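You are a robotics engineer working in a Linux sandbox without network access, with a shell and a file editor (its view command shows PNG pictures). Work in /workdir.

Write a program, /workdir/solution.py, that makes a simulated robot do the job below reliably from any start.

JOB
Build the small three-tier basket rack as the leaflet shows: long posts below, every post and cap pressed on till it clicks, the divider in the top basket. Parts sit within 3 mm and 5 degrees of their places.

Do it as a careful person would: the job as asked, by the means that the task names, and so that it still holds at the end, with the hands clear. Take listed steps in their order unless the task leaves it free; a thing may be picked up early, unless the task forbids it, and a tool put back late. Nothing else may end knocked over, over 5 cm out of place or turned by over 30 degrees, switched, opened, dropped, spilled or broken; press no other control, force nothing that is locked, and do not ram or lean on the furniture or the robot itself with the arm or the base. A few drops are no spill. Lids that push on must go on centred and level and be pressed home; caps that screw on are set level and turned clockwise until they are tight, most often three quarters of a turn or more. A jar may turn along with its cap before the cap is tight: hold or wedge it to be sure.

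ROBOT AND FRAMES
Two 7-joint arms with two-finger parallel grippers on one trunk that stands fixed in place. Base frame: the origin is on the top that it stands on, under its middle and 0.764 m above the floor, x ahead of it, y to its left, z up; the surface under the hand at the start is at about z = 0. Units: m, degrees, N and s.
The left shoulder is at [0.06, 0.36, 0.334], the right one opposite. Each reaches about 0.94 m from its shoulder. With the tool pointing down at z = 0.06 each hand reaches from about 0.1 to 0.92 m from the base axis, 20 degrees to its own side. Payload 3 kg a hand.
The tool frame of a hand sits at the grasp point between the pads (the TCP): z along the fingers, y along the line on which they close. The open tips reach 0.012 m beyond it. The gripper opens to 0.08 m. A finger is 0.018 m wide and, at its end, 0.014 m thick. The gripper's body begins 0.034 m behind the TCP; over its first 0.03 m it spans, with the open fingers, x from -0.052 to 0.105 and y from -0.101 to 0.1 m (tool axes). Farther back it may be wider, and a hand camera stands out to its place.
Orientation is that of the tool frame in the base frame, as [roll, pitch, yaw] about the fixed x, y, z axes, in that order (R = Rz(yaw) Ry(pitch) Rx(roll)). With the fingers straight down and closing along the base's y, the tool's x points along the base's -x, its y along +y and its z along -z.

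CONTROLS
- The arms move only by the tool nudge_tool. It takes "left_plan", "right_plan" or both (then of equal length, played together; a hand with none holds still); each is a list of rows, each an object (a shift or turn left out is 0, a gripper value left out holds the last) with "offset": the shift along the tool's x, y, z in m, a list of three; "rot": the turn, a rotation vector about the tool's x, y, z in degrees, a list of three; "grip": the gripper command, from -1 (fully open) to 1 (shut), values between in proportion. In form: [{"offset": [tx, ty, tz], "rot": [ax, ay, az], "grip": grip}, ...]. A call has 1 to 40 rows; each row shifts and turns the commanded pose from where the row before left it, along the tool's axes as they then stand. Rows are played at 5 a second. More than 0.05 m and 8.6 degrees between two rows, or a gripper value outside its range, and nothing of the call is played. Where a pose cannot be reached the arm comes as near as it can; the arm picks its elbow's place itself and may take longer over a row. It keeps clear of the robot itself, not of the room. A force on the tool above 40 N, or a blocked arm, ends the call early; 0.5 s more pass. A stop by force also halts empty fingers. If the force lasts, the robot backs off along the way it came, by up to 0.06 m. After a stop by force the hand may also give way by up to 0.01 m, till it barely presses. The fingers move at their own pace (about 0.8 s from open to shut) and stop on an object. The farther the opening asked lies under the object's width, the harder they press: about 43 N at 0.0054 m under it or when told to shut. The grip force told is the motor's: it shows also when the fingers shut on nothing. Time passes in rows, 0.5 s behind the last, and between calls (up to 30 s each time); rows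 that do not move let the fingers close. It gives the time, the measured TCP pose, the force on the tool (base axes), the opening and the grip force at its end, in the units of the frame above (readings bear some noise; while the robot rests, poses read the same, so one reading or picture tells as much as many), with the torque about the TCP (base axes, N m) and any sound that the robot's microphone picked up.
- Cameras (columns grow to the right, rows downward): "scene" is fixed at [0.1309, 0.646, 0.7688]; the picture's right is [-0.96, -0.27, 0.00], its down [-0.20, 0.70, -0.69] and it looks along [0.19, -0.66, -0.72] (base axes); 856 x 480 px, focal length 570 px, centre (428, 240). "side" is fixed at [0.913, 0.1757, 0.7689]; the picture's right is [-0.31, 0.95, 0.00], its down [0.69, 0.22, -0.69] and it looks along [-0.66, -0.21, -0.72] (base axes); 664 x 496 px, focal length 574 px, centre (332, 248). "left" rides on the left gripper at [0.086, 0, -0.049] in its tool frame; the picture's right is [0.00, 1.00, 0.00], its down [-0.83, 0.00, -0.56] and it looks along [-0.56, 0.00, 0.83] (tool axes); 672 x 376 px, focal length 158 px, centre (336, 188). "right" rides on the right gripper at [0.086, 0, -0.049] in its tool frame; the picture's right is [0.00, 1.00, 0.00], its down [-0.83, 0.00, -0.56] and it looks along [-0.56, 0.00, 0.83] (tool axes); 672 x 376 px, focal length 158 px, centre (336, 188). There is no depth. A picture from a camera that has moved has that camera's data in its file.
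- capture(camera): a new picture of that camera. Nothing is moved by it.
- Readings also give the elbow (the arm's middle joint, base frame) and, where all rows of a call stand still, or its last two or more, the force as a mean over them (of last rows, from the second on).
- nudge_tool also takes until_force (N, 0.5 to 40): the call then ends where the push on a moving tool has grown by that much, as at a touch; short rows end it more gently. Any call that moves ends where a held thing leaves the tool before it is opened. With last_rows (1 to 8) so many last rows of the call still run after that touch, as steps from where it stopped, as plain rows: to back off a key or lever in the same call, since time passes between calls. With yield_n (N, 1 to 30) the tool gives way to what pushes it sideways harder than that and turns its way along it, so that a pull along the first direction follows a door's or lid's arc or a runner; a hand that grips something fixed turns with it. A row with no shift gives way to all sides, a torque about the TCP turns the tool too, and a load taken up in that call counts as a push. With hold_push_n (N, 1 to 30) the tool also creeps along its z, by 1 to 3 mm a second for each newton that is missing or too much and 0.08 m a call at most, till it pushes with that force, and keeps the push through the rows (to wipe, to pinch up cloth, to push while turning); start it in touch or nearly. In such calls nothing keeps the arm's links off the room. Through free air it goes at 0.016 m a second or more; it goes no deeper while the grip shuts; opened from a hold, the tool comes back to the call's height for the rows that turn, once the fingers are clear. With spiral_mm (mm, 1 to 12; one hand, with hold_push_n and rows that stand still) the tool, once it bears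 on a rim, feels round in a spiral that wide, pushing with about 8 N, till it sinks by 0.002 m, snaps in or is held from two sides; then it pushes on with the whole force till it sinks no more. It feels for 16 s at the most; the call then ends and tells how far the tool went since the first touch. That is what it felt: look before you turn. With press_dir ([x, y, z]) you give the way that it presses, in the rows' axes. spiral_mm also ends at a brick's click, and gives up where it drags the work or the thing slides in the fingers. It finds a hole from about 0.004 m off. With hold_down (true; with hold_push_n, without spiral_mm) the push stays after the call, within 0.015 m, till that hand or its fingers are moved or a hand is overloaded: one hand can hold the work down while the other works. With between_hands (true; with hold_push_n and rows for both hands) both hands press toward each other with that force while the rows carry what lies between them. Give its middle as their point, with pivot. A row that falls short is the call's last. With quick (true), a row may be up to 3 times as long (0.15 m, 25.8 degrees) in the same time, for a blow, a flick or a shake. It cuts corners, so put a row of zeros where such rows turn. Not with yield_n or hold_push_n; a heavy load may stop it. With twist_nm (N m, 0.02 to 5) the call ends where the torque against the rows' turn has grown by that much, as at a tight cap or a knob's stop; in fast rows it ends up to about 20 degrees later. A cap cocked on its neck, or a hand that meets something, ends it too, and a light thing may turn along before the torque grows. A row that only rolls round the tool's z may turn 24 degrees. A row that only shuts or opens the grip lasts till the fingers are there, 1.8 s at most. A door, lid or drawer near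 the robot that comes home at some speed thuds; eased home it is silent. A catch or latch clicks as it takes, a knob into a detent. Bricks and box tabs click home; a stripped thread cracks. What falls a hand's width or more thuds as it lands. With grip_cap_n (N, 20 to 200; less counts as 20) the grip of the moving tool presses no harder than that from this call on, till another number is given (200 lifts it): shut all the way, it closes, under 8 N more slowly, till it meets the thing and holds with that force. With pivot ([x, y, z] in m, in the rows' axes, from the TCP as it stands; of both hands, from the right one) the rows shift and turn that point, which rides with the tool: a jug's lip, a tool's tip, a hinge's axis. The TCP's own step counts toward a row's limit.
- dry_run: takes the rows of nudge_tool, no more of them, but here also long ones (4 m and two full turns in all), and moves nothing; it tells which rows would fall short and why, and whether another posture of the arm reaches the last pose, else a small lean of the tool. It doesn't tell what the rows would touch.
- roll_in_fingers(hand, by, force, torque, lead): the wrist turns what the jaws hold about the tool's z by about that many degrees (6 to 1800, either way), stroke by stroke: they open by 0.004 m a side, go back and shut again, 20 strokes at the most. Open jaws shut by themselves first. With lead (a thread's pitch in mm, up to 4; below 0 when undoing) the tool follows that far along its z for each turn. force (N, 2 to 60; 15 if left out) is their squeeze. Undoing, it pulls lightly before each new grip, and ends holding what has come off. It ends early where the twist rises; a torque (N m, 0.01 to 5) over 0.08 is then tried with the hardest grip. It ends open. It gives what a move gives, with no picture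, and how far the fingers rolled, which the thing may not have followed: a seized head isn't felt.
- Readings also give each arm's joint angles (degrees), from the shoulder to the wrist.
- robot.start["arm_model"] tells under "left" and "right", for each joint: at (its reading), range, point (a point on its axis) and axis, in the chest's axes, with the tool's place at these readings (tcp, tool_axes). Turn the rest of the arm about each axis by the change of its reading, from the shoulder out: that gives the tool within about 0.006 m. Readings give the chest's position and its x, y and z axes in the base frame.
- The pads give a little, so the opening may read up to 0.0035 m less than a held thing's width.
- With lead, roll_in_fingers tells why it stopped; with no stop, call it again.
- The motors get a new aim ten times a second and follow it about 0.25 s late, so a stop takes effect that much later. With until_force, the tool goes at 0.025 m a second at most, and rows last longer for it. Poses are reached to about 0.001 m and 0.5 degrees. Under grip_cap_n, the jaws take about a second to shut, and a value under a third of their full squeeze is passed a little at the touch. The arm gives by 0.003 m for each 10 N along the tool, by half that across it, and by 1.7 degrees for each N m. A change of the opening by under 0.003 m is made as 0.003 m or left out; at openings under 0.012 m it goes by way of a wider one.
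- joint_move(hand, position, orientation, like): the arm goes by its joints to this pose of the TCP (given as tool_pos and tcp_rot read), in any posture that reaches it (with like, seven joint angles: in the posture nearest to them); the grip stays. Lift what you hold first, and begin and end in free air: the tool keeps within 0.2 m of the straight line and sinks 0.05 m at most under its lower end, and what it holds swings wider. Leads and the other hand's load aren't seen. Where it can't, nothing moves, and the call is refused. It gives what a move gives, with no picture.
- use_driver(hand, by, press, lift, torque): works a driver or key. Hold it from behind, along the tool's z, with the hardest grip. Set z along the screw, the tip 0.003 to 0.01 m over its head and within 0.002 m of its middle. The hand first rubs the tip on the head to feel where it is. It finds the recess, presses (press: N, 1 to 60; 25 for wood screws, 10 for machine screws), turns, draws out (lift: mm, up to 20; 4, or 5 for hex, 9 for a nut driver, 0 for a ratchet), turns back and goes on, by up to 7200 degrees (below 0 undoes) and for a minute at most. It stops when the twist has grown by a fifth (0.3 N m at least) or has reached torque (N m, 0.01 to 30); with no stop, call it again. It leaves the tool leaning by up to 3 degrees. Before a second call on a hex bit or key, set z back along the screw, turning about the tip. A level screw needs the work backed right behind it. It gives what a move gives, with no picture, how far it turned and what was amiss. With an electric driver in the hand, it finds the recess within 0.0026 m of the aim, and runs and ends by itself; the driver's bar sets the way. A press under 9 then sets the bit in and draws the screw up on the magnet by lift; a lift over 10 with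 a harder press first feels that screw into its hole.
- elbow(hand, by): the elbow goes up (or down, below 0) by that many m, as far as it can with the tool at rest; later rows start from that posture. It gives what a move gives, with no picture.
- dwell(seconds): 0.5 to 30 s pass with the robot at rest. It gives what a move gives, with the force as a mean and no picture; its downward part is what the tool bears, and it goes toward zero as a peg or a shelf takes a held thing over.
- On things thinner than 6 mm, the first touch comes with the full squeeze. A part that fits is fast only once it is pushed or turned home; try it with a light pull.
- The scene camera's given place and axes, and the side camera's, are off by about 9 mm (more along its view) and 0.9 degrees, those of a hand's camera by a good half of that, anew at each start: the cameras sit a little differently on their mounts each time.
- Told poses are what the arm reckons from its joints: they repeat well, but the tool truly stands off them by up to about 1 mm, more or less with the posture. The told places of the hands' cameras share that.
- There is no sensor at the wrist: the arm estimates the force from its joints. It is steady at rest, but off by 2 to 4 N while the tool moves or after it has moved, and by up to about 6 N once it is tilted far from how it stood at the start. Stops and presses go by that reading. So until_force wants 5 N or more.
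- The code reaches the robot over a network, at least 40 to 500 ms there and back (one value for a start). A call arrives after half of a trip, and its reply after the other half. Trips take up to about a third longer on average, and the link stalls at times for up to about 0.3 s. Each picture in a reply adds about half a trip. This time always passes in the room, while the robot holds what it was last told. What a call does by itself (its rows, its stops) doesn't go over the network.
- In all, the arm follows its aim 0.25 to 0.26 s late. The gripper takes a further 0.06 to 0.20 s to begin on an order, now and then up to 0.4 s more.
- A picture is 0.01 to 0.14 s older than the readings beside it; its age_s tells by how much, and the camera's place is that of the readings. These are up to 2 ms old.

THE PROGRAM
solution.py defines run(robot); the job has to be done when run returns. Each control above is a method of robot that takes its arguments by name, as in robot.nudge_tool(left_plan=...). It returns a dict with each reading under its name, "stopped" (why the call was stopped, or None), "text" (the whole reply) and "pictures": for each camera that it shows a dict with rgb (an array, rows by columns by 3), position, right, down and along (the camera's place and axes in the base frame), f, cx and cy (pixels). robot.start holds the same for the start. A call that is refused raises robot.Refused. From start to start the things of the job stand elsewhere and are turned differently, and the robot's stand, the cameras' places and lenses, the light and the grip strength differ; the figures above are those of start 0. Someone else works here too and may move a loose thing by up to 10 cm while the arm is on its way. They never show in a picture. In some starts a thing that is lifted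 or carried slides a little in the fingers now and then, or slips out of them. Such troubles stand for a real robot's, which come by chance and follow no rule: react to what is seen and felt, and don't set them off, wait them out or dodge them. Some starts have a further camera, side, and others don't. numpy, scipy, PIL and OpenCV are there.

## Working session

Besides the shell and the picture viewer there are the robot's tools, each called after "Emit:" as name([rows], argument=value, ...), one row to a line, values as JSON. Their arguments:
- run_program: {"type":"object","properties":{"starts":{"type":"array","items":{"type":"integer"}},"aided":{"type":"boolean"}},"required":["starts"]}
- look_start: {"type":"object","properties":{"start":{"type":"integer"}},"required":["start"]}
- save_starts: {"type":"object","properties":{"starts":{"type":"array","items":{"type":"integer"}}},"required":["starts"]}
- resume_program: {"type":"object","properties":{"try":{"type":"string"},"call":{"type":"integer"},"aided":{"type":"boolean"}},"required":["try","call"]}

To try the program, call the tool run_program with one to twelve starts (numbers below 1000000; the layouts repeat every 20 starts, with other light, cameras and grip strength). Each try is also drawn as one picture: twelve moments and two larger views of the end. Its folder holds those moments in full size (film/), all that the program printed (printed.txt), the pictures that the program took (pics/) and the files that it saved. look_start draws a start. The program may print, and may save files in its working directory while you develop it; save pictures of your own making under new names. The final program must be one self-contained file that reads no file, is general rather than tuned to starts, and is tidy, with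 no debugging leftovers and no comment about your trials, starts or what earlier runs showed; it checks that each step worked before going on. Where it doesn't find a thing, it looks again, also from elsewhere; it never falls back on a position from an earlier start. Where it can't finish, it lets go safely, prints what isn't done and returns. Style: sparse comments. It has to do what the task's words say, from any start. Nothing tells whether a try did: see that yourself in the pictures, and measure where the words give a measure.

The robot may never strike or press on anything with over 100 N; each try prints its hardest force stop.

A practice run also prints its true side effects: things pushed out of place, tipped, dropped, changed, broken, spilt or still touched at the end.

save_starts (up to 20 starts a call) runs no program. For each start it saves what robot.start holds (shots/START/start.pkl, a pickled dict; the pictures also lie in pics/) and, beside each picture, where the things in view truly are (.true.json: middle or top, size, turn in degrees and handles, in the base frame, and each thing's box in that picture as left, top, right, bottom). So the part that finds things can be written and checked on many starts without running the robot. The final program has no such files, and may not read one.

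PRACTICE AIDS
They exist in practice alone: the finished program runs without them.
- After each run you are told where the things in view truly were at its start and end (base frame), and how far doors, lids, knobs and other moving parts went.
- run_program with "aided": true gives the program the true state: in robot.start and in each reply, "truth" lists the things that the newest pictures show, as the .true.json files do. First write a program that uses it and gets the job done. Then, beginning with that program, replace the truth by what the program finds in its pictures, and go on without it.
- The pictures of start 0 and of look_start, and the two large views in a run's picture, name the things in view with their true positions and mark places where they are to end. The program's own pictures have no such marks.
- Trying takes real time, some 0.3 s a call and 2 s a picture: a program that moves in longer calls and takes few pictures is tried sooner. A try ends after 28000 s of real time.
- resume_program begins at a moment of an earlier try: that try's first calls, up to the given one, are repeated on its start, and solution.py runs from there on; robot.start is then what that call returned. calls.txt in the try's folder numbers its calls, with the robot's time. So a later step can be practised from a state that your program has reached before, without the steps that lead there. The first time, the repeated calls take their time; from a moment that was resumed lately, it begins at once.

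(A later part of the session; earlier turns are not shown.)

```bash
cd /workdir; cat src/c_find.py; cat tail.py
```

```text
CELL = 0.002
GRID = np.stack(np.meshgrid(np.arange(0.08, 0.7, CELL), np.arange(-0.6, 0.6, CELL), [0.0], indexing='ij'), -1)[:, :, 0]
COARSE = GRID[::2, ::2]


def section(views, cells, layers, masks, doubt=0.1):
    """A map of the cells: the mean of the layers over the views that see each, the nearer counting more."""
    total, weights = 0.0, doubt
    for view, layer, mask in zip(views, layers, masks):
        pixels, local = view.project(cells)
        weight = view.read(mask, pixels) * 0.1 / (0.04 + (local ** 2).sum(-1))
        total, weights = total + weight * view.read(layer, pixels), weights + weight
    return (total / weights).astype(np.float32)


def unhidden(views, parts):
    hulls = [hull for part in parts for hull in part.hulls]
    return [view.free * view.uncovered(hulls) for view in views]


def learn_wood(camera, views):
    """Takes the commonest warm colour in front of the robot for the board's."""
    samples = []
    for view in views:
        pixels = view.project(GRID[40:220:2, 100:-100:2] + UP * BOARD_Z)[0]
        warm, red, free = (view.read(image, pixels) for image in (view.warm, view.red, view.free))
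        samples.append(np.c_[warm.ravel(), red.ravel()][((free > 0.9) & (red - warm / 2 < 0.12)).ravel()])
    samples = np.vstack(samples)
    camera.wood = np.median(samples[samples[:, 0] > np.percentile(samples[:, 0], 80) - 0.25], 0).tolist()
    for view in views:
        view.grade()


class Board:
    def __init__(self, views):
        wood = section(views, GRID + UP * BOARD_Z, [v.wood for v in views], [v.free * (1 - v.pink) for v in views])
        wood = ndimage.binary_opening(wood > 0.5)
        labels, count = ndimage.label(ndimage.binary_dilation(wood, iterations=2))
        labels *= wood
        sizes = np.bincount(labels.ravel())[1:]
        if not count or sizes.max() * CELL ** 2 < 0.04:
            raise Trouble('the board is not in sight')
        cells = GRID[labels == sizes.argmax() + 1][:, :2].astype(np.float32)
        middle, size, angle = cv2.minAreaRect(cells)
        quarters = round(angle / 90)
        self.T = pose((*middle, BOARD_Z), turn('z', angle - 90 * quarters))
        self.half = np.roll(size, quarters) / 2
        steps = np.linspace(-1, 1, 15)
        self.top = apply(self.T, [(x * self.half[0], y * self.half[1], 0) for x in steps for y in steps])
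        self.leaflet = self.behind(0.01, 25, 0)

    def margin(self, points):
        """How far the points lie inside its edges."""
        return (self.half - abs(apply(inverse(self.T), points)[..., :2])).min(-1)

    def behind(self, gap, slope, skew):
        """A plane that leans back from beyond the far edge; its x axis points away from the robot."""
        return self.T @ pose((self.half[0] + gap, 0, -BOARD_Z), turn('z', skew) @ turn('y', slope))

    def find_leaflet(self, views, masks):
        """Its plane is the one on which the views agree about the printed pictures."""
        sheet = np.stack(np.meshgrid(0.0, np.arange(-0.2, 0.2, 0.003), np.arange(0.02, 0.24, 0.003)), -1)[:, 0]

        def discord(setting):
            pixels = [v.project(apply(self.behind(*setting), sheet))[0] for v in views]
            seen = np.array([View.read(mask, p) for mask, p in zip(masks, pixels)])
            pink = np.array([View.read(v.pink, p) for v, p in zip(views, pixels)]) * seen
            return 1 - (pink * (pink.sum(0) - pink)).sum() / ((pink ** 2 * (seen.sum(0) - seen)).sum() + 1e-6)

        rough = min(product(np.arange(0.0, 0.08, 0.008), range(15, 41, 5), [0]), key=discord)
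        simplex = rough + np.vstack([np.zeros(3), np.diag([0.006, 3, 2])])
        best = optimize.minimize(discord, rough, method='Nelder-Mead',
                                 options={'initial_simplex': simplex, 'xatol': 0.1, 'fatol': 1e-3})
        if best.fun < 0.3:
            self.leaflet = self.behind(*best.x)

    def headroom(self, points):
        """Distances from the board's top, and from the leaflet and whatever may stand round the board."""
        local = apply(inverse(self.T), points)
        height = local[..., 2]
        clutter = np.maximum(self.margin(points) + 0.045, height - 0.06)
        ends = (self.half[1] + 0.1 - abs(local[..., 1])) * 0.87 + height * 0.5
        around = np.minimum.reduce([clutter, ends, -apply(inverse(self.leaflet), points)[..., 0]])
        return height, np.maximum(around, height - 0.36)


def basket_spots(views, z):
    """Poses at which a pink rim seems to lie at height z, the likeliest first."""
    pink = section(views, COARSE + UP * z, [v.solid_pink for v in views], [v.free for v in views])
    offsets = np.stack(np.meshgrid(*[np.arange(-36, 37) * 2 * CELL] * 2, indexing='ij'), -1)
    yaws, scores = np.arange(0, 180, 3), []
    for yaw in yaws:
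        outside = (abs(offsets @ turn('z', yaw)[:2, :2]) - RIM).max(-1)
        rim, around = (outside < 0) & (outside > -0.02), (outside > 0.002) & (outside < 0.018)
        scores.append(cv2.filter2D(pink ** 2, -1, rim / rim.sum() - around / around.sum()))
    best, which, spots = np.max(scores, 0), np.argmax(scores, 0), []
    while best.max() > 0.3 and len(spots) < 6:
        cell = np.unravel_index(best.argmax(), best.shape)
        spots.append(pose(COARSE[cell] + UP * z, turn('z', yaws[which[cell]])))
        best[np.linalg.norm(COARSE - COARSE[cell], axis=-1) < 0.12] = 0
    return spots


def standing(kind, T):
    """A basket that stands level on the board, about at that pose."""
    return Part(kind, pose((*T[:2, 3], BOARD_Z + SHAPES[kind].height), turn('z', heading(T))))


def resting(part, reach=5.0):
    """A body for a part that lies on a level top: free to slide, and to turn unless that changes nothing."""
    spin = 0.01 if part.kind in ROUND and lean(part.T) < 5 else reach
    return Body([part], (reach, reach, 0.5, 0.01, 0.01, spin))


def nearest(views, point, count):
    sees = [v for v in views if v.read(v.free, v.project(np.array([[point]]))[0])[0, 0] > 0.9]
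    return sorted(sees, key=lambda v: np.linalg.norm(v.T[:3, 3] - point))[:count]


def white_spots(views, board, hidden_by):
    """Round and slim white patches just over the board: (place, heading, slim)."""
    masks = [mask * (1 - v.pink) * cv2.erode(1 - v.uncovered([board.top]), np.ones((7, 7)))
             for v, mask in zip(views, unhidden(views, hidden_by))]
    white = section(views, GRID + UP * (BOARD_Z + 0.008), [v.white for v in views], masks)
    offsets = np.stack(np.meshgrid(*[np.arange(-24, 25) * CELL] * 2, indexing='ij'), -1)

    def contrast(core, around):
        return cv2.filter2D(white, -1, core / core.sum() - around / around.sum())

    radius, yaws = np.linalg.norm(offsets, axis=-1), np.arange(0, 180, 7.5)
    blobs = contrast(radius < 0.007, (radius > 0.012) & (radius < 0.02))[None]
    bars = [abs(offsets @ turn('z', yaw)[:2, :2]).transpose(2, 0, 1) for yaw in yaws]
    bars = np.array([contrast((u < 0.045) & (v < 0.004), (u < 0.045) & (v > 0.011) & (v < 0.018)) for u, v in bars])
    spots = []
    for scores, least, apart in ((blobs, 0.18, 7), (bars, 0.25, 21)):
        best = scores.max(0)
        for i, j in zip(*np.nonzero((best == ndimage.maximum_filter(best, apart)) & (best > least))):
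            spots.append((GRID[i, j] + UP * BOARD_Z, yaws[scores[:, i, j].argmax()], scores is bars))
    return spots


def overlap(a, b):
    """Whether two parts would take up much of the same room."""
    gaps = cKDTree(apply(a.T, a.shape.skin)).query(apply(b.T, b.shape.skin))[0]
    return (gaps < 0.005).mean() > 0.3


def adrift(part):
    """A body for a part that may lie in any way."""
    return Body([part], (5, 5, 5, 8, 8, 0.01 if part.kind in ROUND else 8), pose(part.middle, part.T[:3, :3]))


def merit(part, body, views, scene, reaches):
    """Fits the part, and tells by how much the views bear it out; below 0 if they do not."""
    close = nearest(views, part.middle, 8)
    fit([body(part)], close, scene, reaches)
    seen, expected = support([part], close, scene)
    return seen - 0.42 * (expected + 10)


def find_standing(views, board, scene, wanted):
    """Tries each wanted kind upright at each white spot, and keeps what the views bear out best."""
    found, wanted = [], [kind for kind in wanted if kind != 'basket']
    spots = white_spots(views, board, [p for p in scene if not p.shape.pink]) if wanted else []
    tried = [Part(kind, pose(spot, turn('z', yaw))) for spot, yaw, slim in spots
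             for kind in sorted(set(wanted)) if slim == (kind == 'divider')]
    for rating, part in sorted(((merit(p, resting, views, scene, (4, 2)), p) for p in tried), key=lambda r: -r[0]):
        if rating > 0 and part.kind in wanted and not any(overlap(other, part) for other in found):
            found.append(part)
            wanted.remove(part.kind)
    return found


def unexplained(views, board, scene, pink):
    """Rates the space over the board by how well the views bear out a further part of that colour in each cell."""
    if pink:
        layers, masks = [4 * v.solid_pink - 3 for v in views], unhidden(views, scene)
    else:
        backdrop = [board.top] + [hull for p in scene if p.shape.pink for hull in p.hulls]
        layers = [v.white - 3 * v.wood - 0.5 * v.pink for v in views]
        masks = [mask * (1 - v.uncovered(backdrop, 0))
                 for v, mask in zip(views, unhidden(views, [p for p in scene if not p.shape.pink]))]
    layers = [cv2.dilate(layer, np.ones((3, 3))) for layer in layers]
    space = np.stack([section(views, COARSE + UP * z, layers, masks, 2.0) for z in np.arange(0, 0.33, 2 * CELL)], -1)
    return np.where(board.margin(COARSE)[..., None] > -0.08, space, -1)


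def likely_poses(kind, space, count=6):
    """Distinct poses at which the part would fill well rated cells, found by climbing from many random ones."""
    rng, cells = np.random.default_rng(0), np.argwhere(space > 0.7 * max(space.max(), 0.3))
    if not len(cells):
        return []
    middle = Part(kind, np.eye(4)).middle
    probes = rng.permutation(SHAPES[kind].skin)[:80] - middle
    probes -= np.clip(probes, -0.002, 0.002)

    def rate(places, turns):
        points = places[:, None] + probes @ turns.transpose(0, 2, 1) - COARSE[0, 0]
        return ndimage.map_coordinates(space, points.transpose(2, 0, 1) / (2 * CELL), order=1, cval=-1).mean(1)

    turns = Rotation.from_quat(rng.normal(size=(20000, 4))).as_matrix()
    places = COARSE[0, 0] + rng.choice(cells, len(turns)) * 2 * CELL - (turns @ rng.choice(probes, len(turns))[..., None])[..., 0]
    rating = rate(places, turns)
    for step in np.geomspace(1, 0.05, 150):
        best = np.argsort(-rating)[:400]
        places, turns, rating = places[best], turns[best], rating[best]
        moved = places + rng.normal(size=places.shape) * 0.008 * step
        turned = Rotation.from_rotvec(rng.normal(size=places.shape) * 0.15 * step).as_matrix() @ turns
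        new = rate(moved, turned)
        better = new > rating
        places[better], turns[better], rating[better] = moved[better], turned[better], new[better]
    poses = []
    for i in np.argsort(-rating):
        T = pose(places[i] - turns[i] @ middle, turns[i])
        if rating[i] > 0.05 and len(poses) < count and all(apart(kind, T, other) > 0.015 for other in poses):
            poses.append(T)
    return poses


def apart(kind, A, B):
    """How far a part's corners lie from each other in the two poses, its symmetries aside."""
    corners = np.outer([0, LENGTH[kind]], UP) if kind in ROUND else SHAPES[kind].vertices
    return min(np.linalg.norm(apply(A @ pose(rotation=turn('z', yaw)), corners) - apply(B, corners), axis=1).max()
               for yaw in (0, 180))


def find_fallen(views, board, scene, wanted):
    """Finds wanted parts in whatever way they lie."""
    found, wanted = [], list(wanted)
    for pink in (True, False):
        while kinds := sorted({kind for kind in wanted if (kind == 'basket') == pink}):
            known = scene + found
            space = unexplained(views, board, known, pink)
            tried = [Part(kind, T) for kind in kinds for T in likely_poses(kind, space)]
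            rated = [(merit(p, adrift, views, known, (8, 8, 5, 3, 2) if pink else (5, 3, 2)), p) for p in tried]
            rated = [(rating, p) for rating, p in rated if rating > 0 and not any(overlap(q, p) for q in known)]
            if not rated:
                break
            found.append(max(rated, key=lambda r: r[0])[1])
            wanted.remove(found[-1].kind)
    return found


def right_way_up(cap, views, scene):
    """A cap looks much the same lying as standing, so both are tried."""
    ways = [np.eye(3)] + [turn('z', yaw) @ turn('y', 90) for yaw in range(0, 360, 45)]
    tried = [Part('cap', pose(cap.middle - axes[:, 2] * LENGTH['cap'] / 2, axes)) for axes in ways]
    others = [p for p in scene if p is not cap]
    ratings = [merit(p, adrift, views, others, (3, 2)) for p in tried]
    cap.T = tried[np.argmax(ratings * np.r_[1.15, np.ones(8)])].T


def bed(part, views, scene):
    """Sets a part squarely on the board or on a basket's floor, if it lies about so."""
    axis = part.T[:3, 2]
    square = unit(axis * (1, 1, 0)) if part.kind in ROUND and lean(part.T) > 45 else UP
    swing = Rotation.align_vectors([square], [axis])[0].as_matrix()
    level = Part(part.kind, pose(part.middle, swing) @ pose(-part.middle) @ part.T)
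    for z in [BOARD_Z] + [p.span[0] + FLOOR for p in scene if p is not part and p.covers(part.middle)]:
        T = raised(level.T, z - level.span[0])
        if apart(part.kind, T, part.T) < 0.0035:
            part.T = T
            fit([resting(part)], nearest(views, part.middle, 8), scene, (3, 2))

# ---- development logging (not part of the final program)
import pickle, traceback, time as _time
np.set_printoptions(precision=2, suppress=True, linewidth=200)
_log = []; _views = []; _S = {'n': 0, 'job': None}
def log(*a):
    with open('log.txt', 'a') as f: print(*a, file=f)
def _mm(v): return np.round(np.asarray(v) * 1000, 1)
def _d(A, B):
    d = difference(A, B); return np.r_[d[:3] * 1000, np.degrees(d[3:])].round(1)
_call = Link.call
def call(self, control, **k):
    r = _call(self, control, **k); _S['n'] += 1
    if r['time'] > 1650: raise RuntimeError('development time limit')
    h = k.get('hand') or ('left' if 'left_plan' in k else 'right' if 'right_plan' in k or not (_S['job'] and getattr(_S['job'], 'arm', None)) else _S['job'].arm.name)
    odd = [l for l in r['text'].splitlines() if ':' not in l or not (l.startswith(('left_', 'right_', 'chest', 'time', 'truth', 'things')))]
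    odd = [l for l in odd if 'joints allow' not in l]
    log(f"  #{_S['n']} t{r['time']:.0f} {h[0]}{len(k.get(h + '_plan', [])) or control} {_mm(r[h + '_tool_pos'])} F{np.round(r[h + '_ft_force'], 1)} w{r[h + '_gripper_width'] * 1000:.1f}",
        f"u{k['until_force']}" if 'until_force' in k else '', np.round(r[h + '_joint angles']).astype(int) if (len(k.get(h + '_plan', [])) > 8 or control != 'nudge_tool') and 'until_force' not in k else '', ' | '.join(odd)[:200])
    return r
Link.call = call
_look = Arm.look
def look(self):
    b = self.bias.copy(); rob = self.link.robot; cap = rob.capture; got = []
    class P:
        def capture(s, **k): got.append(cap(**k)); return got[0]
    self.link.robot = P()
    try: v = _look(self)
    finally: self.link.robot = rob
    _S['n'] += 1; v.n = _S['n']; v.hand = self.name; v.truth = got[0].get('truth'); v.opening = self.opening; _S['view'] = v
    log(f"  #{_S['n']} look {self.name} bias{_mm(self.bias)}")
    return v
Arm.look = look
def _snap(tag):
    j = _S['job']; v = _S.get('view')
    if v is None or j.world.board is None: return
    rec = dict(tag=tag, n=v.n, hand=v.hand, opening=v.opening, seat=v.camera.seat.copy(), wood=v.camera.wood, truth=v.truth, told=v.told,
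               parts=[(p.kind, p.T.copy(), 'rack' if p in j.world.rack else 'held' if p is j.held else 'loose') for p in j.world.parts],
               extra=[{k: x for k, x in vars(p).items() if k not in ('kind', 'T', 'shape')} for p in j.world.parts],
               arms=[dict({k: x for k, x in vars(a).items() if k not in ('link', 'camera')}, camera=dict(vars(a.camera))) for a in j.world.arms], arm=j.arm and j.arm.name,
               board=dict(vars(j.world.board)), to_do=[(k, list(T)) for k, T in j.world.to_do], hold=j.hold, calls=_S['n'], holders=j.world.holders)
    with open('snaps.pkl', 'ab') as f: pickle.dump(rec, f)
def restore(robot, rec):
    j = Job.__new__(Job); j.link = Link(robot); arms = []; _S['job'] = j; _S['n'] = rec['calls']
    j.link.call('dwell', seconds=0.5)
    for d in rec['arms']:
        a = Arm.__new__(Arm); vars(a).update(d); a.link = j.link; a.camera = Camera(); vars(a.camera).update(d['camera']); arms.append(a)
        if a.aim is None: a.aim = a.T
    w = j.world = World(arms); w.board = Board.__new__(Board); vars(w.board).update(rec['board']); w.to_do = rec['to_do']; w.holders = rec['holders']
    j.held = j.helper = j.trying = None; j.tours = 2; j.hold = rec['hold']; j.arm = {a.name: a for a in arms}.get(rec['arm'])
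    for (k, T, where), extra in zip(rec['parts'], rec['extra']):
        p = Part(k, T); vars(p).update(extra); (w.rack if where == 'rack' else w.loose).append(p)
        if where == 'held': j.held = p
    return j
def _wrap(name, after=None):
    f = getattr(Job, name)
    def g(self, *a, **k):
        _S['job'] = self; t = _time.process_time()
        info = ''
        if a and isinstance(a[0], Move):
            m = a[0]; T = m.part.T @ m.grasp
            info = f'{m.part.kind} {_mm(m.part.middle)} {m.arm.name} cost {m.cost:.1f} yaw {np.degrees(np.arctan2(-T[0, 1], T[1, 1])):.0f} pitch {np.degrees(np.arcsin(-T[2, 0])):.0f}'
        if name != 'sight': log(f'{name} {info}')
        hold = self.hold
        try: r = f(self, *a, **k)
        except Trouble as e:
            log(f'TROUBLE in {name}: {e}'); _snap(name + ' trouble'); raise
        if after: after(self, hold, r)
        _snap(name)
        return r
    setattr(Job, name, g)
_jlook = Job.look
def jlook(j):
    hold = j.hold; v = _jlook(j)
    if j.held: log(f'  sight hold change {_d(j.hold, hold)}'); _snap('sight')
    return v
Job.look = jlook
_track = Job.track_rack
def track(j, views, *a, **k):
    r = _track(j, views, *a, **k); T = j.world.rack[0].T
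    log(f'  rack {_mm(T[:3, 3])} {heading(T):.1f} lean {lean(T):.1f} share {r:.2f} views {len(views)}'); return r
Job.track_rack = track
def _mounted(j, *_):
    p = j.world.rack[-1]; log('  mounted', p.kind, 'clicked', p.clicked, f'rack {_mm(j.world.rack[0].T[:3, 3])} {heading(j.world.rack[0].T):.1f}')
_adopt = Job.adopt
def adopt(j, part):
    kind, slots = j.world.to_do[0]
    if kind == part.kind and slots and np.linalg.norm((part.middle - j.world.rack[0].middle)[:2]) < 0.115: log('  note adopt', kind, 'apart', min(round(1000 * apart(kind, j.world.rack[0].T @ T, part.T), 1) for T in slots), _d(part.T, j.world.rack[0].T @ slots[0])[:5])
    return _adopt(j, part)
Job.adopt = adopt
def _listed(j, *_):
    log('  parts', [(p.kind, _mm(p.middle).round().astype(int).tolist(), round(lean(p.T))) for p in j.world.loose], 'missing', j.world.missing())
for _n, _a in (('first_survey', None), ('update', None), ('find', _listed), ('take', None), ('put_down', None), ('mount', _mounted), ('let_go', None), ('back_off', None), ('press_pair', None)):
    if hasattr(Job, _n): _wrap(_n, _a)
_run = run
def run(robot):
    try: experiment(restore(robot, pickle.loads(STATE))) if 'STATE' in globals() else _run(robot)
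    except Exception:
        log(traceback.format_exc()); print(traceback.format_exc()[-600:])
    print('cpu', round(_time.process_time()), 'calls', _S['n'])
```

```bash
cd /workdir; cat src/b_vision.py; python3 lg.py 021 41 45 47
```

```text
CAMERA = pose((0.086, 0, -0.049), turn('y', -34.2) @ turn('z', 90))
PALM_ROW = 305
SWELL = 0.5
HOLD_DOUBT = {'long post': (0.5, 0.5, 0.2, 0.3, 1.5, 0.01), 'short post': (0.5, 0.5, 0.2, 0.3, 1.5, 0.01),
              'cap': (0.2, 0.3, 1, 0.3, 1, 0.01), 'basket': (3, 1.5, 2, 3, 3, 1), 'divider': (1, 0.7, 1.5, 0.5, 3, 0.5),
              'sideways': (1, 0.3, 1.5, 0.3, 1.5, 0.01)}


class Camera:
    """What is learnt about a hand camera: its true seat on the mount, and the board's colour in it."""

    def __init__(self):
        self.seat = np.eye(4)
        self.wood = (0.6, 0.26)


class View:
    def __init__(self, picture, camera, opening):
        u, _, vt = np.linalg.svd(np.array([picture['right'], picture['down'], picture['along']]).T)
        self.told = pose(picture['position'], u @ vt)
        self.tool = self.told @ inverse(CAMERA)
        self.camera = camera
        self.f, self.centre = picture['f'], np.array([picture['cx'], picture['cy']]) - 0.5
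        self.rgb = picture['rgb'].astype(np.float32)
        logs = np.log(cv2.GaussianBlur(self.rgb, (0, 0), 0.6) + 3)
        self.warm, self.red = logs[..., 0] - logs[..., 2], logs[..., 0] - logs[..., 1]
        self.fingers = np.array([box(*b) for b in finger_boxes(opening)]).reshape(2, -1, 3)
        self.grade()

    @property
    def T(self):
        return self.told @ self.camera.seat

    def grade(self):
        """Rates each pixel as basket pink, as white plastic, as wood and as free of the hand."""
        warm, red = self.warm - self.camera.wood[0], self.red - self.camera.wood[1]
        self.pink = np.clip((red - warm / 2 - 0.22) / 0.3, 0, 1)
        self.solid_pink = cv2.morphologyEx(self.pink, cv2.MORPH_CLOSE, np.ones((5, 5)))
        self.white = np.clip((-warm - 0.12) / 0.26, 0, 1) * np.clip(1 - self.pink * 2, 0, 1)
        self.white *= np.clip((self.rgb.mean(2) - 25) / 20, 0, 1) * np.clip((warm + 1.0) / 0.15, 0, 1)
        self.wood = np.exp(-(warm / 0.22) ** 4 - ((red - warm / 2) / 0.1) ** 4)
        self.free = self.uncovered([apply(self.tool, finger) for finger in self.fingers])
        self.free[PALM_ROW:] = 0

    def uncovered(self, hulls, margin=1):
        mask = np.ones(self.warm.shape, np.float32)
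        for hull in hulls:
            pixels, local = self.project(hull)
            pixels = pixels[local[:, 2] > 0.01]
            if len(pixels):
                cv2.fillConvexPoly(mask, cv2.convexHull(pixels.round().astype(np.int32)), 0)
        return cv2.erode(mask, np.ones((3, 3)), iterations=margin)

    def project(self, points):
        local = apply(inverse(self.T), points)
        depth = local[..., 2]
        pixels = local[..., :2] / np.maximum(depth, 1e-3)[..., None] * self.f + self.centre
        return np.where(depth[..., None] > 0.01, pixels, -999.0), local

    @staticmethod
    def read(image, pixels, method=cv2.INTER_LINEAR):
        pixels = np.clip(pixels, -999, 9999).astype(np.float32)
        return cv2.remap(image, pixels[..., 0], pixels[..., 1], method)


def outline(view, part, scene):
    """The part's edges that the view should show: points, tangent-plane normals, weights, crease flags."""
    eye = apply(inverse(part.T), view.T[:3, 3])
    rows = []
    for index, solid in enumerate(part.shape.solids):
        point, step, first, second = solid.edges.transpose(1, 0, 2)
        a, b = ((point - eye) * first).sum(1), ((point - eye) * second).sum(1)
        normal = unit(first * abs(b)[:, None] + second * abs(a)[:, None])
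        rows.append(np.c_[point, step, normal, np.full(len(a), index)][a * b < 0])
    point, step, facing = part.shape.creases.transpose(1, 0, 2)
    shows = (unit(eye - point) * facing).sum(1) > 0.25
    rows.append(np.c_[point, step, unit(np.cross(step, point - eye)), np.full(len(step), -1)][shows])
    rows = np.vstack(rows)
    owner, points, normals = rows[:, 9], apply(part.T, rows[:, :3]), rows[:, 6:9] @ part.T[:3, :3].T
    rays = points - view.T[:3, 3]
    reach = np.linalg.norm(rays, axis=1)
    weights = np.linalg.norm(np.cross(rows[:, 3:6] @ part.T[:3, :3].T, unit(rays)), axis=1) / reach * view.f
    keep = view.read(view.free, view.project(points)[0][None])[0] > 0.9
    beside = rays + normals * (2.0 * reach / view.f)[:, None]
    for other in [part] + [p for p in scene if p is not part]:
        local = inverse(other.T)
        eye, middle = apply(local, view.T[:3, 3]), apply(local, part.middle)
        if other is not part and other.shape.pink and other.shape.solids[1].entry(middle, UP[None])[0] == 0:
            ways = beside @ local[:3, :3].T
            crossing = eye[:2] - ways[:, :2] * eye[2] / ways[:, 2:]
            keep &= (eye[2] + ways[:, 2] > 0) | (abs(crossing) < MOUTH[:2]).all(1)
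            continue
        for index, solid in enumerate(other.shape.solids):
            test = keep & (owner != index) & ((owner >= 0) | (index > 1)) if other is part else keep
            entry = solid.entry(eye, beside[test] @ local[:3, :3].T)
            blends = (other.shape.pink == part.shape.pink) & (owner[test] >= 0)
            keep[np.flatnonzero(test)[entry < np.where(blends, np.inf, 1.0)]] = False
    return points[keep], normals[keep], np.minimum(weights[keep], 3.0) / 3.0, owner[keep] < 0


class Edges:
    """A part's edges in one view, each with the place where the picture shows it."""

    def __init__(self, view, part, scene, reach):
        self.view, self.part, self.swell = view, part, 0.0
        points, normals, self.expected, crease = outline(view, part, scene)
        self.points, self.outer = apply(inverse(part.T), points), ~crease
        self.normal = unit((normals @ view.T[:3, :3])[:, :2])
        self.found, self.weight = view.project(points)[0], np.zeros(len(points))
        if not len(points):
            return
        steps = np.arange(-reach - 2, reach + 2.01, 0.5)
        line = self.found[:, None] + self.normal[:, None] * steps[:, None]
        tangent = (self.normal[:, ::-1] * (1, -1))[:, None]
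        colour = sum(view.read(view.rgb, line + tangent * k, cv2.INTER_CUBIC) for k in (-0.8, 0, 0.8)) / 3
        match = view.read(view.pink if part.shape.pink else view.white, line)
        inside, outside = match[:, :-8], match[:, 8:]
        # A change of brightness alone may be shading, so it counts for little at an outline.
        own = unit(colour[:, :-8])
        change = colour[:, 6:-2] - colour[:, 2:-6]
        change -= np.where(crease, 0.0, 0.75)[:, None, None] * own * (change * own).sum(2, keepdims=True)
        strength = np.linalg.norm(change, axis=2) * 100 / (colour[:, 4:-4].mean(2) + 30)
        gate = np.clip(inside * 2, 0, 1) * np.clip(0.35 + 1.5 * (inside - outside), 0, 1)
        gate[crease] = np.minimum(inside, outside)[crease]
        peak = (strength[:, 1:-1] >= strength[:, :-2]) & (strength[:, 1:-1] > strength[:, 2:])
        sure = (gate * strength ** 2 / (strength ** 2 + 8.0 ** 2))[:, 1:-1] * peak
        best = (sure * np.exp(-0.5 * (steps[5:-5] / reach) ** 2)).argmax(1)
        i = np.arange(len(best))
        a, b, c = (strength[i, best + k] for k in range(3))
        offset = steps[best + 5] + np.clip(0.25 * (a - c) / np.minimum(a - 2 * b + c, -1e-6), -0.25, 0.25)
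        self.found = self.found + self.normal * offset[:, None]
        self.weight = self.expected * sure[i, best] * np.where(crease, 0.6, 1.0)

    def errors(self):
        """Pixel errors, the edge points, and the errors' gradients by those points."""
        points = apply(self.part.T, self.points)
        pixels, local = self.view.project(points)
        depth = np.maximum(local[:, 2:], 0.01)
        gradient = np.c_[self.normal, -(self.normal * local[:, :2]).sum(1, keepdims=True) / depth] * self.view.f / depth
        return ((pixels - self.found) * self.normal).sum(1), points, gradient @ self.view.T[:3, :3].T


class Body:
    """Parts that move as one in a fit, with the doubt in their pose (mm and degrees, about the given frame)."""

    def __init__(self, parts, doubt, frame=None, shown=None):
        self.parts, self.shown = parts, parts if shown is None else shown
        self.start = self.T = pose(parts[0].middle) if frame is None else frame
        scale = np.r_[np.full(3, 1e-3), np.full(3, np.pi / 180)] * doubt
        self.stiffness = np.kron(np.eye(2), self.T[:3, :3]).T / scale[:, None]

    def move(self, step):
        moved = displaced(self.T, step)
        for part in self.parts:
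            part.T = moved @ inverse(self.T) @ part.T
        self.T = moved


def fit(bodies, views, scene, reaches=(5, 3, 2, 2), cameras=()):
    """Moves the bodies (and reseats the cameras) till their edges lie on those in the views."""
    size = 6 * (len(bodies) + len(cameras))
    seat_stiffness = np.diag(1 / np.array([0.006, 0.006, 0.012, 0.012, 0.012, 0.012]))
    for reach in reaches:
        edges = [(i, Edges(v, p, scene, reach)) for i, b in enumerate(bodies) for p in b.shown for v in views]
        for width in (0.6 * reach, 0.35 * reach, 0.2 * reach):
            H, g = np.zeros((size, size)), np.zeros(size)
            priors = [(b.stiffness, difference(b.T, b.start)) for b in bodies]
            priors += [(seat_stiffness, difference(c.seat, np.eye(4))) for c in cameras]
            for i, (stiffness, strain) in enumerate(priors):
                H[6 * i:6 * i + 6, 6 * i:6 * i + 6] = stiffness.T @ stiffness
                g[6 * i:6 * i + 6] = stiffness.T @ stiffness @ strain
            for i, e in edges:
                error, points, gradient = e.errors()
                J = np.zeros((len(error), size))
                J[:, 6 * i:6 * i + 6] = np.c_[gradient, np.cross(points - bodies[i].T[:3, 3], gradient)]
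                if e.view.camera in cameras:
                    k, axes = 6 * (len(bodies) + cameras.index(e.view.camera)), e.view.told[:3, :3]
                    J[:, k:k + 6] = -np.c_[gradient @ axes, np.cross(points - e.view.T[:3, 3], gradient) @ axes]
                weight = e.weight / (1 + ((error + e.swell * e.outer) / width) ** 2) / (0.22 * reach) ** 2
                # Blur swells an outline by an amount that depends on its background; that is fitted out.
                outer = weight * e.outer
                firmness, pull = outer.sum() + SWELL ** -2, J.T @ outer
                e.swell = -(outer @ error) / firmness
                H += J.T @ (J * weight[:, None]) - np.outer(pull, pull) / firmness
                g += J.T @ (error * weight) + pull * e.swell
            step = -np.linalg.solve(H, g)
            for i, body in enumerate(bodies):
                body.move(step[6 * i:6 * i + 6])
            for i, camera in enumerate(cameras, len(bodies)):
                camera.seat = displaced(camera.seat, step[6 * i:6 * i + 6])


def support(parts, views, scene):
    """How much of the parts' outline the views confirm, and how much they should show (in 3 px lengths)."""
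    seen = expected = 0.0
    for e in (Edges(view, part, scene, 2) for part in parts for view in views):
        good = np.clip(2.2 * e.weight, 0, e.expected) * np.exp(-(e.errors()[0] / 1.1) ** 4)
        seen, expected = seen + good[e.outer].sum(), expected + e.expected[e.outer].sum()
    return seen, expected


def share(parts, views, scene):
    seen, expected = support(parts, views, scene)
    return seen / (expected + 2.0)


def slide(view, post):
    """How far along itself a held post is off: its shoulder, in the hand's shadow, ends in a step to light."""
    front = unit(apply(inverse(post.T), view.T[:3, 3]) * (1, 1, 0)) * RADIUS[post.kind]
    shifts = np.arange(-0.012, 0.006, 0.0001)
    heights = (LENGTH[post.kind] - SPIGOT - CHAMFER + shifts)[:, None] * UP
    lines = np.array([turn('z', yaw) @ front + heights for yaw in range(-15, 16, 5)])
    light = np.log(view.read(view.rgb.mean(2), view.project(apply(post.T, lines))[0], cv2.INTER_CUBIC).mean(0) + 20)
    step = -ndimage.gaussian_filter1d(light, 5, order=1)
    return shifts[step.argmax()] if step.max() > 0.002 else 0.0


def fit_held(view, part, scene):
    """Measures a part in the fingers, where it may have slid or swung a little."""
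    from_above = view.tool[:3, 2] @ part.T[:3, 2] < -0.8
    doubt = HOLD_DOUBT[part.kind if from_above or part.kind not in ROUND else 'sideways']
    for _ in range(2):
        if 'post' in part.kind and from_above:
            part.T = part.T @ pose(UP * slide(view, part))
        fit([Body([part], doubt, upright(view.tool, part.T[:3, 2]))], [view], scene, (8, 5, 3, 2))
== 021_start41
upd missing [] 
#86 take cap L c1.4 put_down s 
#113 take long post R c2.2 s[-0.7, -0.2, 2.8, 0.2, -0.5, -0.0] s ok 
#141 take long post R c2.3 s[-0.5, -0.0, 2.7, -0.3, -0.2, -0.0] s ok 
#168 take long post R c2.8 s s ok 
#195 take long post R c4.0 s s ok 
#221 press_pair *snap *snap 
#249 press_pair *snap *snap 
#283 take basket R c2.9 s s s  adopt basket apart 0.7 [0.1 0.1 0.3 0.  0.3] ok 
#332 take cap R c2.2 put_down s 
#356 take cap L c2.2 put_down s 
#381 take cap L c2.6 put_down s 
#404 take short post L c2.1 s s *snap ok 
#437 take short post L c2.7 s s *snap ok 
#471 take short post L c2.8 
#480 TROUBLE in mount: the left arm falls short *thud [#486 stopped in row 13 (left hand): the held thing left the tool; the commanded pose is now the] upd missing [] 
#565 take short post L c3.1 s s s s s *snap ok 
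#633 take short post L c3.0 s s *snap ok 
#674 take basket R c4.6 s s s  adopt basket apart 0.8 [-0.2 -0.2 -0.1 -0.4  0.2] ok 
#731 take cap R c3.6 s s *snap ok 
#762 take cap R c3.7 s s *snap ok 
#800 take cap R c3.9 s s s s s *snap ok 
#869 take cap L c5.1 *thud [#890 stopped in row 6 (left hand): the held thing left the tool; the commanded pose is now the ] 
#890 TROUBLE in mount: left arm: stopped in row 6 (left hand): the held thing left the tool; the commanded pose is now the measured one upd missing []
end ['  #1066 t1529 ']
== 021_start45
upd missing [] 
#92 take cap R c0.9 put_down s 
#111 take cap R c1.8 put_down s 
#137 take cap L c3.0 
#151 TROUBLE in take: the fingers met something at the cap 
#164 take long post R c2.1 s s ok 
#190 take long post R c2.2 s s ok 
#217 take long post R c2.7 s s ok 
#245 take long post R c3.2 s s ok 
#277 press_pair *snap *snap 
#309 press_pair *snap *snap 
#338 take basket R c2.7 s s s  adopt basket apart 1.3 [-0.3  0.8 -0.6 -0.2  0. ] ok 
#384 take cap R c1.7 put_down s 
#408 take cap R c1.8 put_down s 
#431 take short post L c2.7 s s *snap ok 
#476 take short post L c2.7 s s *snap ok 
#500 take short post L c2.8 s s *snap ok 
#534 take short post L c3.5 s s *snap ok 
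#566 take basket L c4.2 s 
#585 TROUBLE in mount: the basket is not in the fingers upd missing ['basket'] upd missing ['basket'] upd missing ['basket'] upd missing ['basket'] upd missing ['basket'] 
Traceback (most recent call last): 
RuntimeError: development time limit
end ['  #971 t1634 r']
== 021_start47
upd missing [] 
#85 take cap L c2.5 put_down s 
#114 take cap L c4.8 put_down *thud [#127 stopped in row 6 (left hand): the held thing left the tool; the commanded pose is now the ] 
#127 TROUBLE in put_down: left arm: stopped in row 6 (left hand): the held thing left the tool; the commanded pose is now the measured one upd missing [] 
#201 take cap L c1.7 put_down s 
#231 take cap L c5.2 put_down s 
#252 take long post R c2.2 s s ok 
#286 take long post R c2.3 s s ok 
#312 take long post R c2.8 s s ok 
#338 take long post R c4.1 s s s s s s s s s s s s s 
#441 TROUBLE in mount: the long post does not go on s s s 
#461 TROUBLE in mount: the right arm falls short s s s put_down s 
#509 take long post R c4.1 s s ok 
#538 press_pair *snap *snap 
#564 press_pair *snap *snap 
#594 take basket R c3.0 s s s  adopt basket apart 1.1 [ 0.8  0.   0.1 -0.1  0.3] ok 
#644 take cap L c1.3 put_down s 
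#671 take cap R c2.4 put_down s 
#697 take cap R c3.3 put_down s 
#718 take short post L c2.6 s s *snap ok 
#762 take short post L c2.7 s s *snap ok 
#795 take short post L c2.8 s s *snap ok 
#829 take short post L c2.8 s s *snap ok 
#862 take basket L c5.4 s s s  adopt basket apart 1.1 [ 0.5  0.6 -0.3  0.4 -0. ] ok 
#908 take cap L c3.1 s[0.3, 0.2, 4.5, -0.0, 0.6, -0.0] s *snap ok 
#946 take cap L c3.6 s s *snap ok 
#977 take cap L c4.2 s[1.0, 0.4, 4.2, -0.1, 0.4, 0.0] s[0.7, -0.4, 3.1, 0.1, 0.1, -0.0] s s[-0.6, -0.2, -1.8, 0.0, -0.4, -0.0] s[0.5, 0.6, 2.1, -0.1, 0.2, 0.0] s[-0.7, -0.3, -2.3, 0.1, -0.5, -0.0] ok 
Traceback (most recent call last): 
RuntimeError: development time limit
end ['  #1058 t1649 ']
```

```bash
cd /workdir; python3 lg.py 021 49 57 42 43 52 53 40 56 58
```

```text
== 021_start49
upd missing [] 
#95 take cap L c2.1 
#106 TROUBLE in take: the cap is no longer where it was 
#118 take long post R c2.2 s s ok 
#150 take long post R c2.2 s s ok 
#175 take long post R c2.8 s s ok 
#197 take long post R c3.2 s s ok 
#227 press_pair *snap *snap 
#257 press_pair *snap *snap 
#288 take basket R c2.5 s s s  adopt basket apart 1.2 [-0.3  0.  -0.6 -0.2 -0.2] ok 
#330 take cap L c1.6 put_down s 
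#358 take cap R c1.8 put_down s 
#385 take cap L c2.1 put_down s 
#411 take short post L c2.3 s s *snap ok 
#445 take short post L c2.6 s s *snap ok 
#479 take short post L c2.8 s s *snap ok 
#515 take short post L c3.4 s s s s 
#560 TROUBLE in mount: the left hand met something s[4.5, -0.0, -2.5, 0.1, 2.9, 0.1] s[-3.0, -0.1, 1.4, -0.1, -2.8, -0.0] s s 
#584 TROUBLE in mount: the left hand met something s[5.1, 0.2, -2.6, 0.1, 3.6, 0.0] s[-3.3, -0.3, 2.0, -0.1, -3.0, -0.0] s put_down s 
#634 take short post R c2.9 s s s *snap ok 
#690 take basket R c3.8 s s s  adopt basket apart 1.2 [-0.4 -0.1 -0.5 -0.2 -0.2] ok 
#729 take cap R c3.8 s s *snap ok 
#759 take cap L c3.8 s s s *snap ok 
#809 take cap L c3.8 s s *snap ok
end ['  #909 t1543 l']
== 021_start57
upd missing [] 
#88 take cap L c1.4 put_down s 
#116 take long post R c2.2 s s ok 
#149 take long post R c2.3 s s ok 
#177 take long post R c2.9 s s ok 
#205 take long post R c4.2 s s s s s s s s 
#293 TROUBLE in mount: the right hand met something s[2.5, -0.3, 0.5, 0.4, 2.1, 0.1] s s s s s s s s s s s s ok 
#385 press_pair *snap *snap 
#412 press_pair *snap *snap 
#446 take basket R c3.0 s[0.2, -0.0, 3.3, -0.8, 3.1, -0.2] s s  adopt basket apart 1.1 [0.4 0.4 0.2 0.1 0.4] ok 
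#494 take cap L c1.1 put_down *thud [#513 stopped in row 4 (left hand): the held thing left the tool; the commanded pose is now the ] 
#513 TROUBLE in put_down: left arm: stopped in row 4 (left hand): the held thing left the tool; the commanded pose is now the measured one upd missing [] 
#598 take cap R c2.7 put_down s 
#621 take cap R c3.4 put_down s 
#640 take cap L c5.6 put_down s 
#667 take short post L c2.2 s s *snap ok 
#701 take short post L c2.7 s[1.9, -0.5, -1.5, 0.6, 2.0, 0.0] s s[1.8, -0.0, -0.1, 0.0, 1.5, 0.0] s[5.5, 0.5, -0.4, -0.4, 5.2, 0.1] s *snap ok 
#767 take short post L c2.8 s[0.4, 1.8, 1.9, -0.3, 0.4, 0.0] 
#779 TROUBLE in mount: the rack is no longer where it was s[0.8, 0.8, -6.5, -0.4, 1.0, -0.0] s[2.4, -0.2, -3.6, -0.3, 2.6, -0.0] s[2.3, -0.6, 0.7, 0.2, 2.3, -0.1] s s *thud ok 
#817 take short post L c2.0 s s *snap ok 
#850 press_pair 
#857 TROUBLE in press_pair: the short post is not under the fingers upd missing [] 
#960 press_pair 
#969 TROUBLE in press_pair: the short post is not under the fingers 
#993 press_pair 
#1005 TROUBLE in press_pair: the short post is not under the fingers 
#1027 press_pair 
#1040 TROUBLE in press_pair: the short post is not under the fingers 
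Traceback (most recent call last): 
RuntimeError: development time limit
end ['  #1046 t1650 ']
== 021_start42
upd missing [] 
#84 take cap L c1.5 put_down s 
#113 take long post R c2.1 s s ok 
#142 take long post R c2.1 s s ok 
#162 take long post R c2.7 s s ok 
#189 take long post R c3.3 s s ok 
#219 press_pair *snap *snap 
#250 press_pair *snap *snap 
#282 take basket R c2.5 s s s  adopt basket apart 1.2 [-0.7  0.5 -0.4 -0.2  0.1] ok 
#327 take cap R c1.6 put_down s 
#350 take cap R c1.9 put_down s 
#378 take cap R c2.0 put_down s 
#398 take cap L c2.5 put_down s 
#422 take short post L c2.3 s s *snap ok 
#451 take short post L c2.7 s s *snap ok 
#479 take short post L c2.8 s s *snap ok 
#505 take short post L c3.4 
#509 TROUBLE in take: the left arm falls short 
#527 take short post L c3.7 s s s *snap ok 
#566 take basket R c3.2 s s s  adopt basket apart 1.6 [ 0.6 -0.1  0.3 -0.3  0.6] ok 
#608 take cap R c3.8 s s *snap ok 
#640 take cap L c4.0 s s *snap ok 
#676 take cap L c3.8 s s *snap ok 
#712 take cap R c5.6 s s *snap ok 
#759 take divider R c3.9 s s  adopt divider apart 2.7 [ 1.8 -0.4  1.8  0.6 -0.3] ok
end ['  #806 t1196 r']
== 021_start43
upd missing [] 
#89 take cap L c3.0 
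#103 TROUBLE in take: the fingers met something at the cap 
#117 take long post R c1.6 s s ok 
#148 take long post R c1.8 s s ok 
#174 take long post R c2.3 s s ok 
#201 take long post R c2.7 s s s s s ok 
#264 press_pair *snap *snap 
#293 press_pair *snap *snap 
#321 take basket R c2.7 s s s  adopt basket apart 1.9 [-0.8 -0.6 -0.4 -0.3  0.1] ok 
#367 take cap R c0.5 put_down s 
#388 take cap L c1.5 put_down s 
#413 take cap R c1.9 put_down s 
#440 TROUBLE in put_down: the cap does not rest where it was put 
#452 take cap R c2.7 put_down s 
#475 take short post L c2.7 s s *snap ok 
#516 take short post L c2.7 s s *snap ok 
#551 take short post L c3.5 s s *snap ok 
#583 take short post L c4.7 s s *snap ok 
#613 take basket L c3.4 s s s  adopt basket apart 0.9 [ 0.5  0.3 -0.3  0.  -0.1] ok 
#656 take cap L c4.0 s s *snap ok 
#692 take cap L c4.1 s s *snap ok 
#728 take cap L c4.2 s s *snap ok 
#766 take cap L c4.7 s s *snap ok 
#799 take divider R c3.1 s s[2.6, 0.2, -0.3, -0.0, 2.3, -0.3] s[-2.1, -0.4, -0.4, 0.3, -2.2, 0.4] s[2.0, 0.1, -0.2, 0.0, 1.8, -0.2]  adopt divider apart 2.0 [-1.6  0.   0.8  0.1  0.4] ok
end ['  #859 t1354 r']
== 021_start52
upd missing [] 
#95 take long post R c1.7 s s ok 
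#123 take long post R c2.2 s s ok 
#150 take long post R c2.7 s s ok 
#179 take long post R c3.2 s s ok 
#211 press_pair *snap *snap 
#242 press_pair *snap *snap 
#265 take basket L c3.4 s s s  adopt basket apart 0.6 [ 0.2 -0.3 -0.2  0.1  0.2] ok 
#309 take cap R c1.3 put_down s 
#342 take cap R c3.4 put_down s 
#363 take short post L c2.7 s s *snap ok 
#402 take short post L c2.6 s s *snap ok 
#437 take short post L c2.8 s s *snap ok 
#470 take short post L c3.4 s s *snap ok 
#503 take basket L c4.5 s s s 
#549 TROUBLE in mount: the basket does not sit in its place  adopt basket apart 1.8 [ 0.4  0.  -1.5 -0.1 -0.1] upd missing [] 
#625 take cap L c3.8 
#636 TROUBLE in take: the cap is no longer where it was upd missing [] 
#729 take cap R c3.9 s s *snap ok 
#762 take cap L c4.0 s s *snap ok 
#803 take cap L c3.8 s s *snap ok 
#841 take cap L c5.5 s s *snap ok 
#874 take divider L c4.2 s s  adopt divider apart 2.4 [-2.2 -0.4  1.   0.4  1.1] ok
end ['  #920 t1311 l']
== 021_start53
upd missing ['cap'] 
#94 take cap L c1.8 put_down s 
#123 take cap L c4.9 put_down s 
#142 take long post R c2.2 s s ok 
#170 take long post R c2.4 s s ok 
#190 take long post R c2.9 s s ok 
#215 take long post R c4.1 s s ok 
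#242 press_pair *snap *snap 
#270 press_pair *snap *snap 
#302 take basket R c3.0 s s s  adopt basket apart 1.5 [ 0.1  0.7 -0.3  0.1  0.5] ok 
#348 take cap L c0.9 
#359 TROUBLE in take: the cap is no longer where it was upd missing [] 
#430 take cap L c1.6 put_down s 
#457 take cap R c2.9 put_down s 
#484 take short post L c2.5 s s *snap ok 
#523 take short post L c2.7 s s *snap ok 
#563 take short post L c2.8 s s *snap ok 
#595 take short post L c2.8 s s *snap ok 
#624 take basket L c5.7 s s  adopt basket apart 1.6 [-0.6  0.2 -0.6  0.2 -0.3] ok 
#659 take cap L c2.7 s s s s s *snap ok 
#718 take cap L c4.1 s s *snap ok 
#756 take cap L c3.9 s s *snap ok 
#787 take cap R c5.4 s s s s s s s s s *snap ok 
#888 take divider R c4.0 s[2.0, -0.1, -0.8, 0.1, 2.3, 0.3] s  adopt divider apart 2.1 [-1.7  0.7  1.   0.3  2. ] ok
end ['  #940 t1498 r']
== 021_start40
upd missing [] 
#91 take cap R c1.4 put_down s 
#112 take long post R c1.7 s s ok 
#138 take long post R c2.2 s s ok 
#159 take long post R c2.7 s s ok 
#183 take long post R c3.2 s s ok 
#212 press_pair *snap *snap 
#244 press_pair *snap *snap 
#272 take basket R c2.5 s s s  adopt basket apart 1.3 [-0.6 -0.2 -0.8 -0.1 -0.2] ok 
#314 take cap R c1.4 put_down s 
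#337 take cap R c1.8 put_down s 
#361 take short post L c2.7 s s *snap ok 
#402 take short post L c2.7 s s *snap ok 
#435 take short post L c2.8 s s *snap ok 
#467 take short post L c3.5 s s s *snap ok 
#511 take basket L c4.3 s s s  adopt basket apart 1.0 [ 0.2  0.4 -0.4  0.   0.5] ok 
#560 take cap L c3.4 s s *snap ok 
#588 take cap L c3.7 s s *snap ok 
#627 take cap R c4.3 s s *snap ok 
#663 take cap L c5.4 s s *snap ok 
#698 take divider L c4.6 s s  adopt divider apart 2.0 [ 0.9 -0.1  1.4 -0.3  0.3] ok
end ['  #746 t1134 l']
== 021_start56
upd missing [] 
#88 take cap L c3.9 put_down s 
#120 take long post R c2.2 s s ok 
#149 take long post R c2.3 s s ok 
#175 take long post R c3.0 s s ok 
#199 take long post R c4.7 s s s ok 
#237 press_pair *snap *snap 
#270 press_pair *snap *snap 
#298 take basket R c2.5 s s s  adopt basket apart 1.0 [-0.1  0.1  0.3  0.1  0.2] ok 
#348 take cap R c1.7 put_down s 
#370 take cap R c1.7 put_down s 
#395 take cap L c2.3 put_down s 
#422 take short post L c2.3 s s *snap ok 
#458 take short post L c3.1 s s *snap ok 
#487 take short post L c3.3 s s *snap ok 
#529 take short post L c4.2 s s s *snap ok 
#569 take basket L c4.6 s s s  adopt basket apart 1.0 [ 0.2  0.  -0.8 -0.1  0. ] ok 
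#614 take cap L c3.4 s s *snap ok 
#640 take cap L c3.8 s s *snap ok 
#678 take cap R c4.1 s s *snap ok 
#713 take cap R c5.9 s s *snap ok 
#745 take divider R c4.1 s s  adopt divider apart 1.9 [-1.5  0.1  0.8 -0.3 -0.6] ok
end ['  #793 t1126 r']
== 021_start58
upd missing [] 
#93 take cap R c1.5 put_down s 
#117 take cap R c1.7 put_down s 
#139 take cap L c2.0 put_down s 
#168 take long post R c2.0 s s ok 
#199 take long post R c2.2 s s ok 
#226 take long post R c2.7 s s s ok 
#259 take long post R c2.9 s s ok 
#284 press_pair *snap *snap 
#314 press_pair *snap *snap 
#340 take basket R c2.5 s s s  adopt basket apart 1.2 [-0.4 -0.5 -0.6 -0.1  0.2] ok 
#387 take cap R c1.3 put_down s 
#410 take cap L c1.3 put_down s 
#436 take cap R c2.1 put_down s 
#460 take short post L c2.7 s s *snap ok 
#503 take short post L c2.7 s s *snap ok 
#539 take short post L c3.0 s s *snap ok 
#571 take short post L c3.5 s s *snap ok 
#604 take basket L c3.2 s s s  adopt basket apart 0.7 [ 0.2 -0.  -0.1  0.2  0.3] ok 
#647 take cap L c3.8 s s *snap ok 
#684 take cap L c3.8 s s *snap ok 
#714 take cap L c3.9 s s *snap ok 
#745 take cap R c4.5 s[-0.5, -0.0, 1.9, 0.0, 1.0, 0.0] s *snap ok 
#793 take divider R c4.0 s s s s s s  adopt divider apart 1.4 [0.3 0.8 1.  0.7 0.1] ok
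end ['  #872 t1295 r']
```

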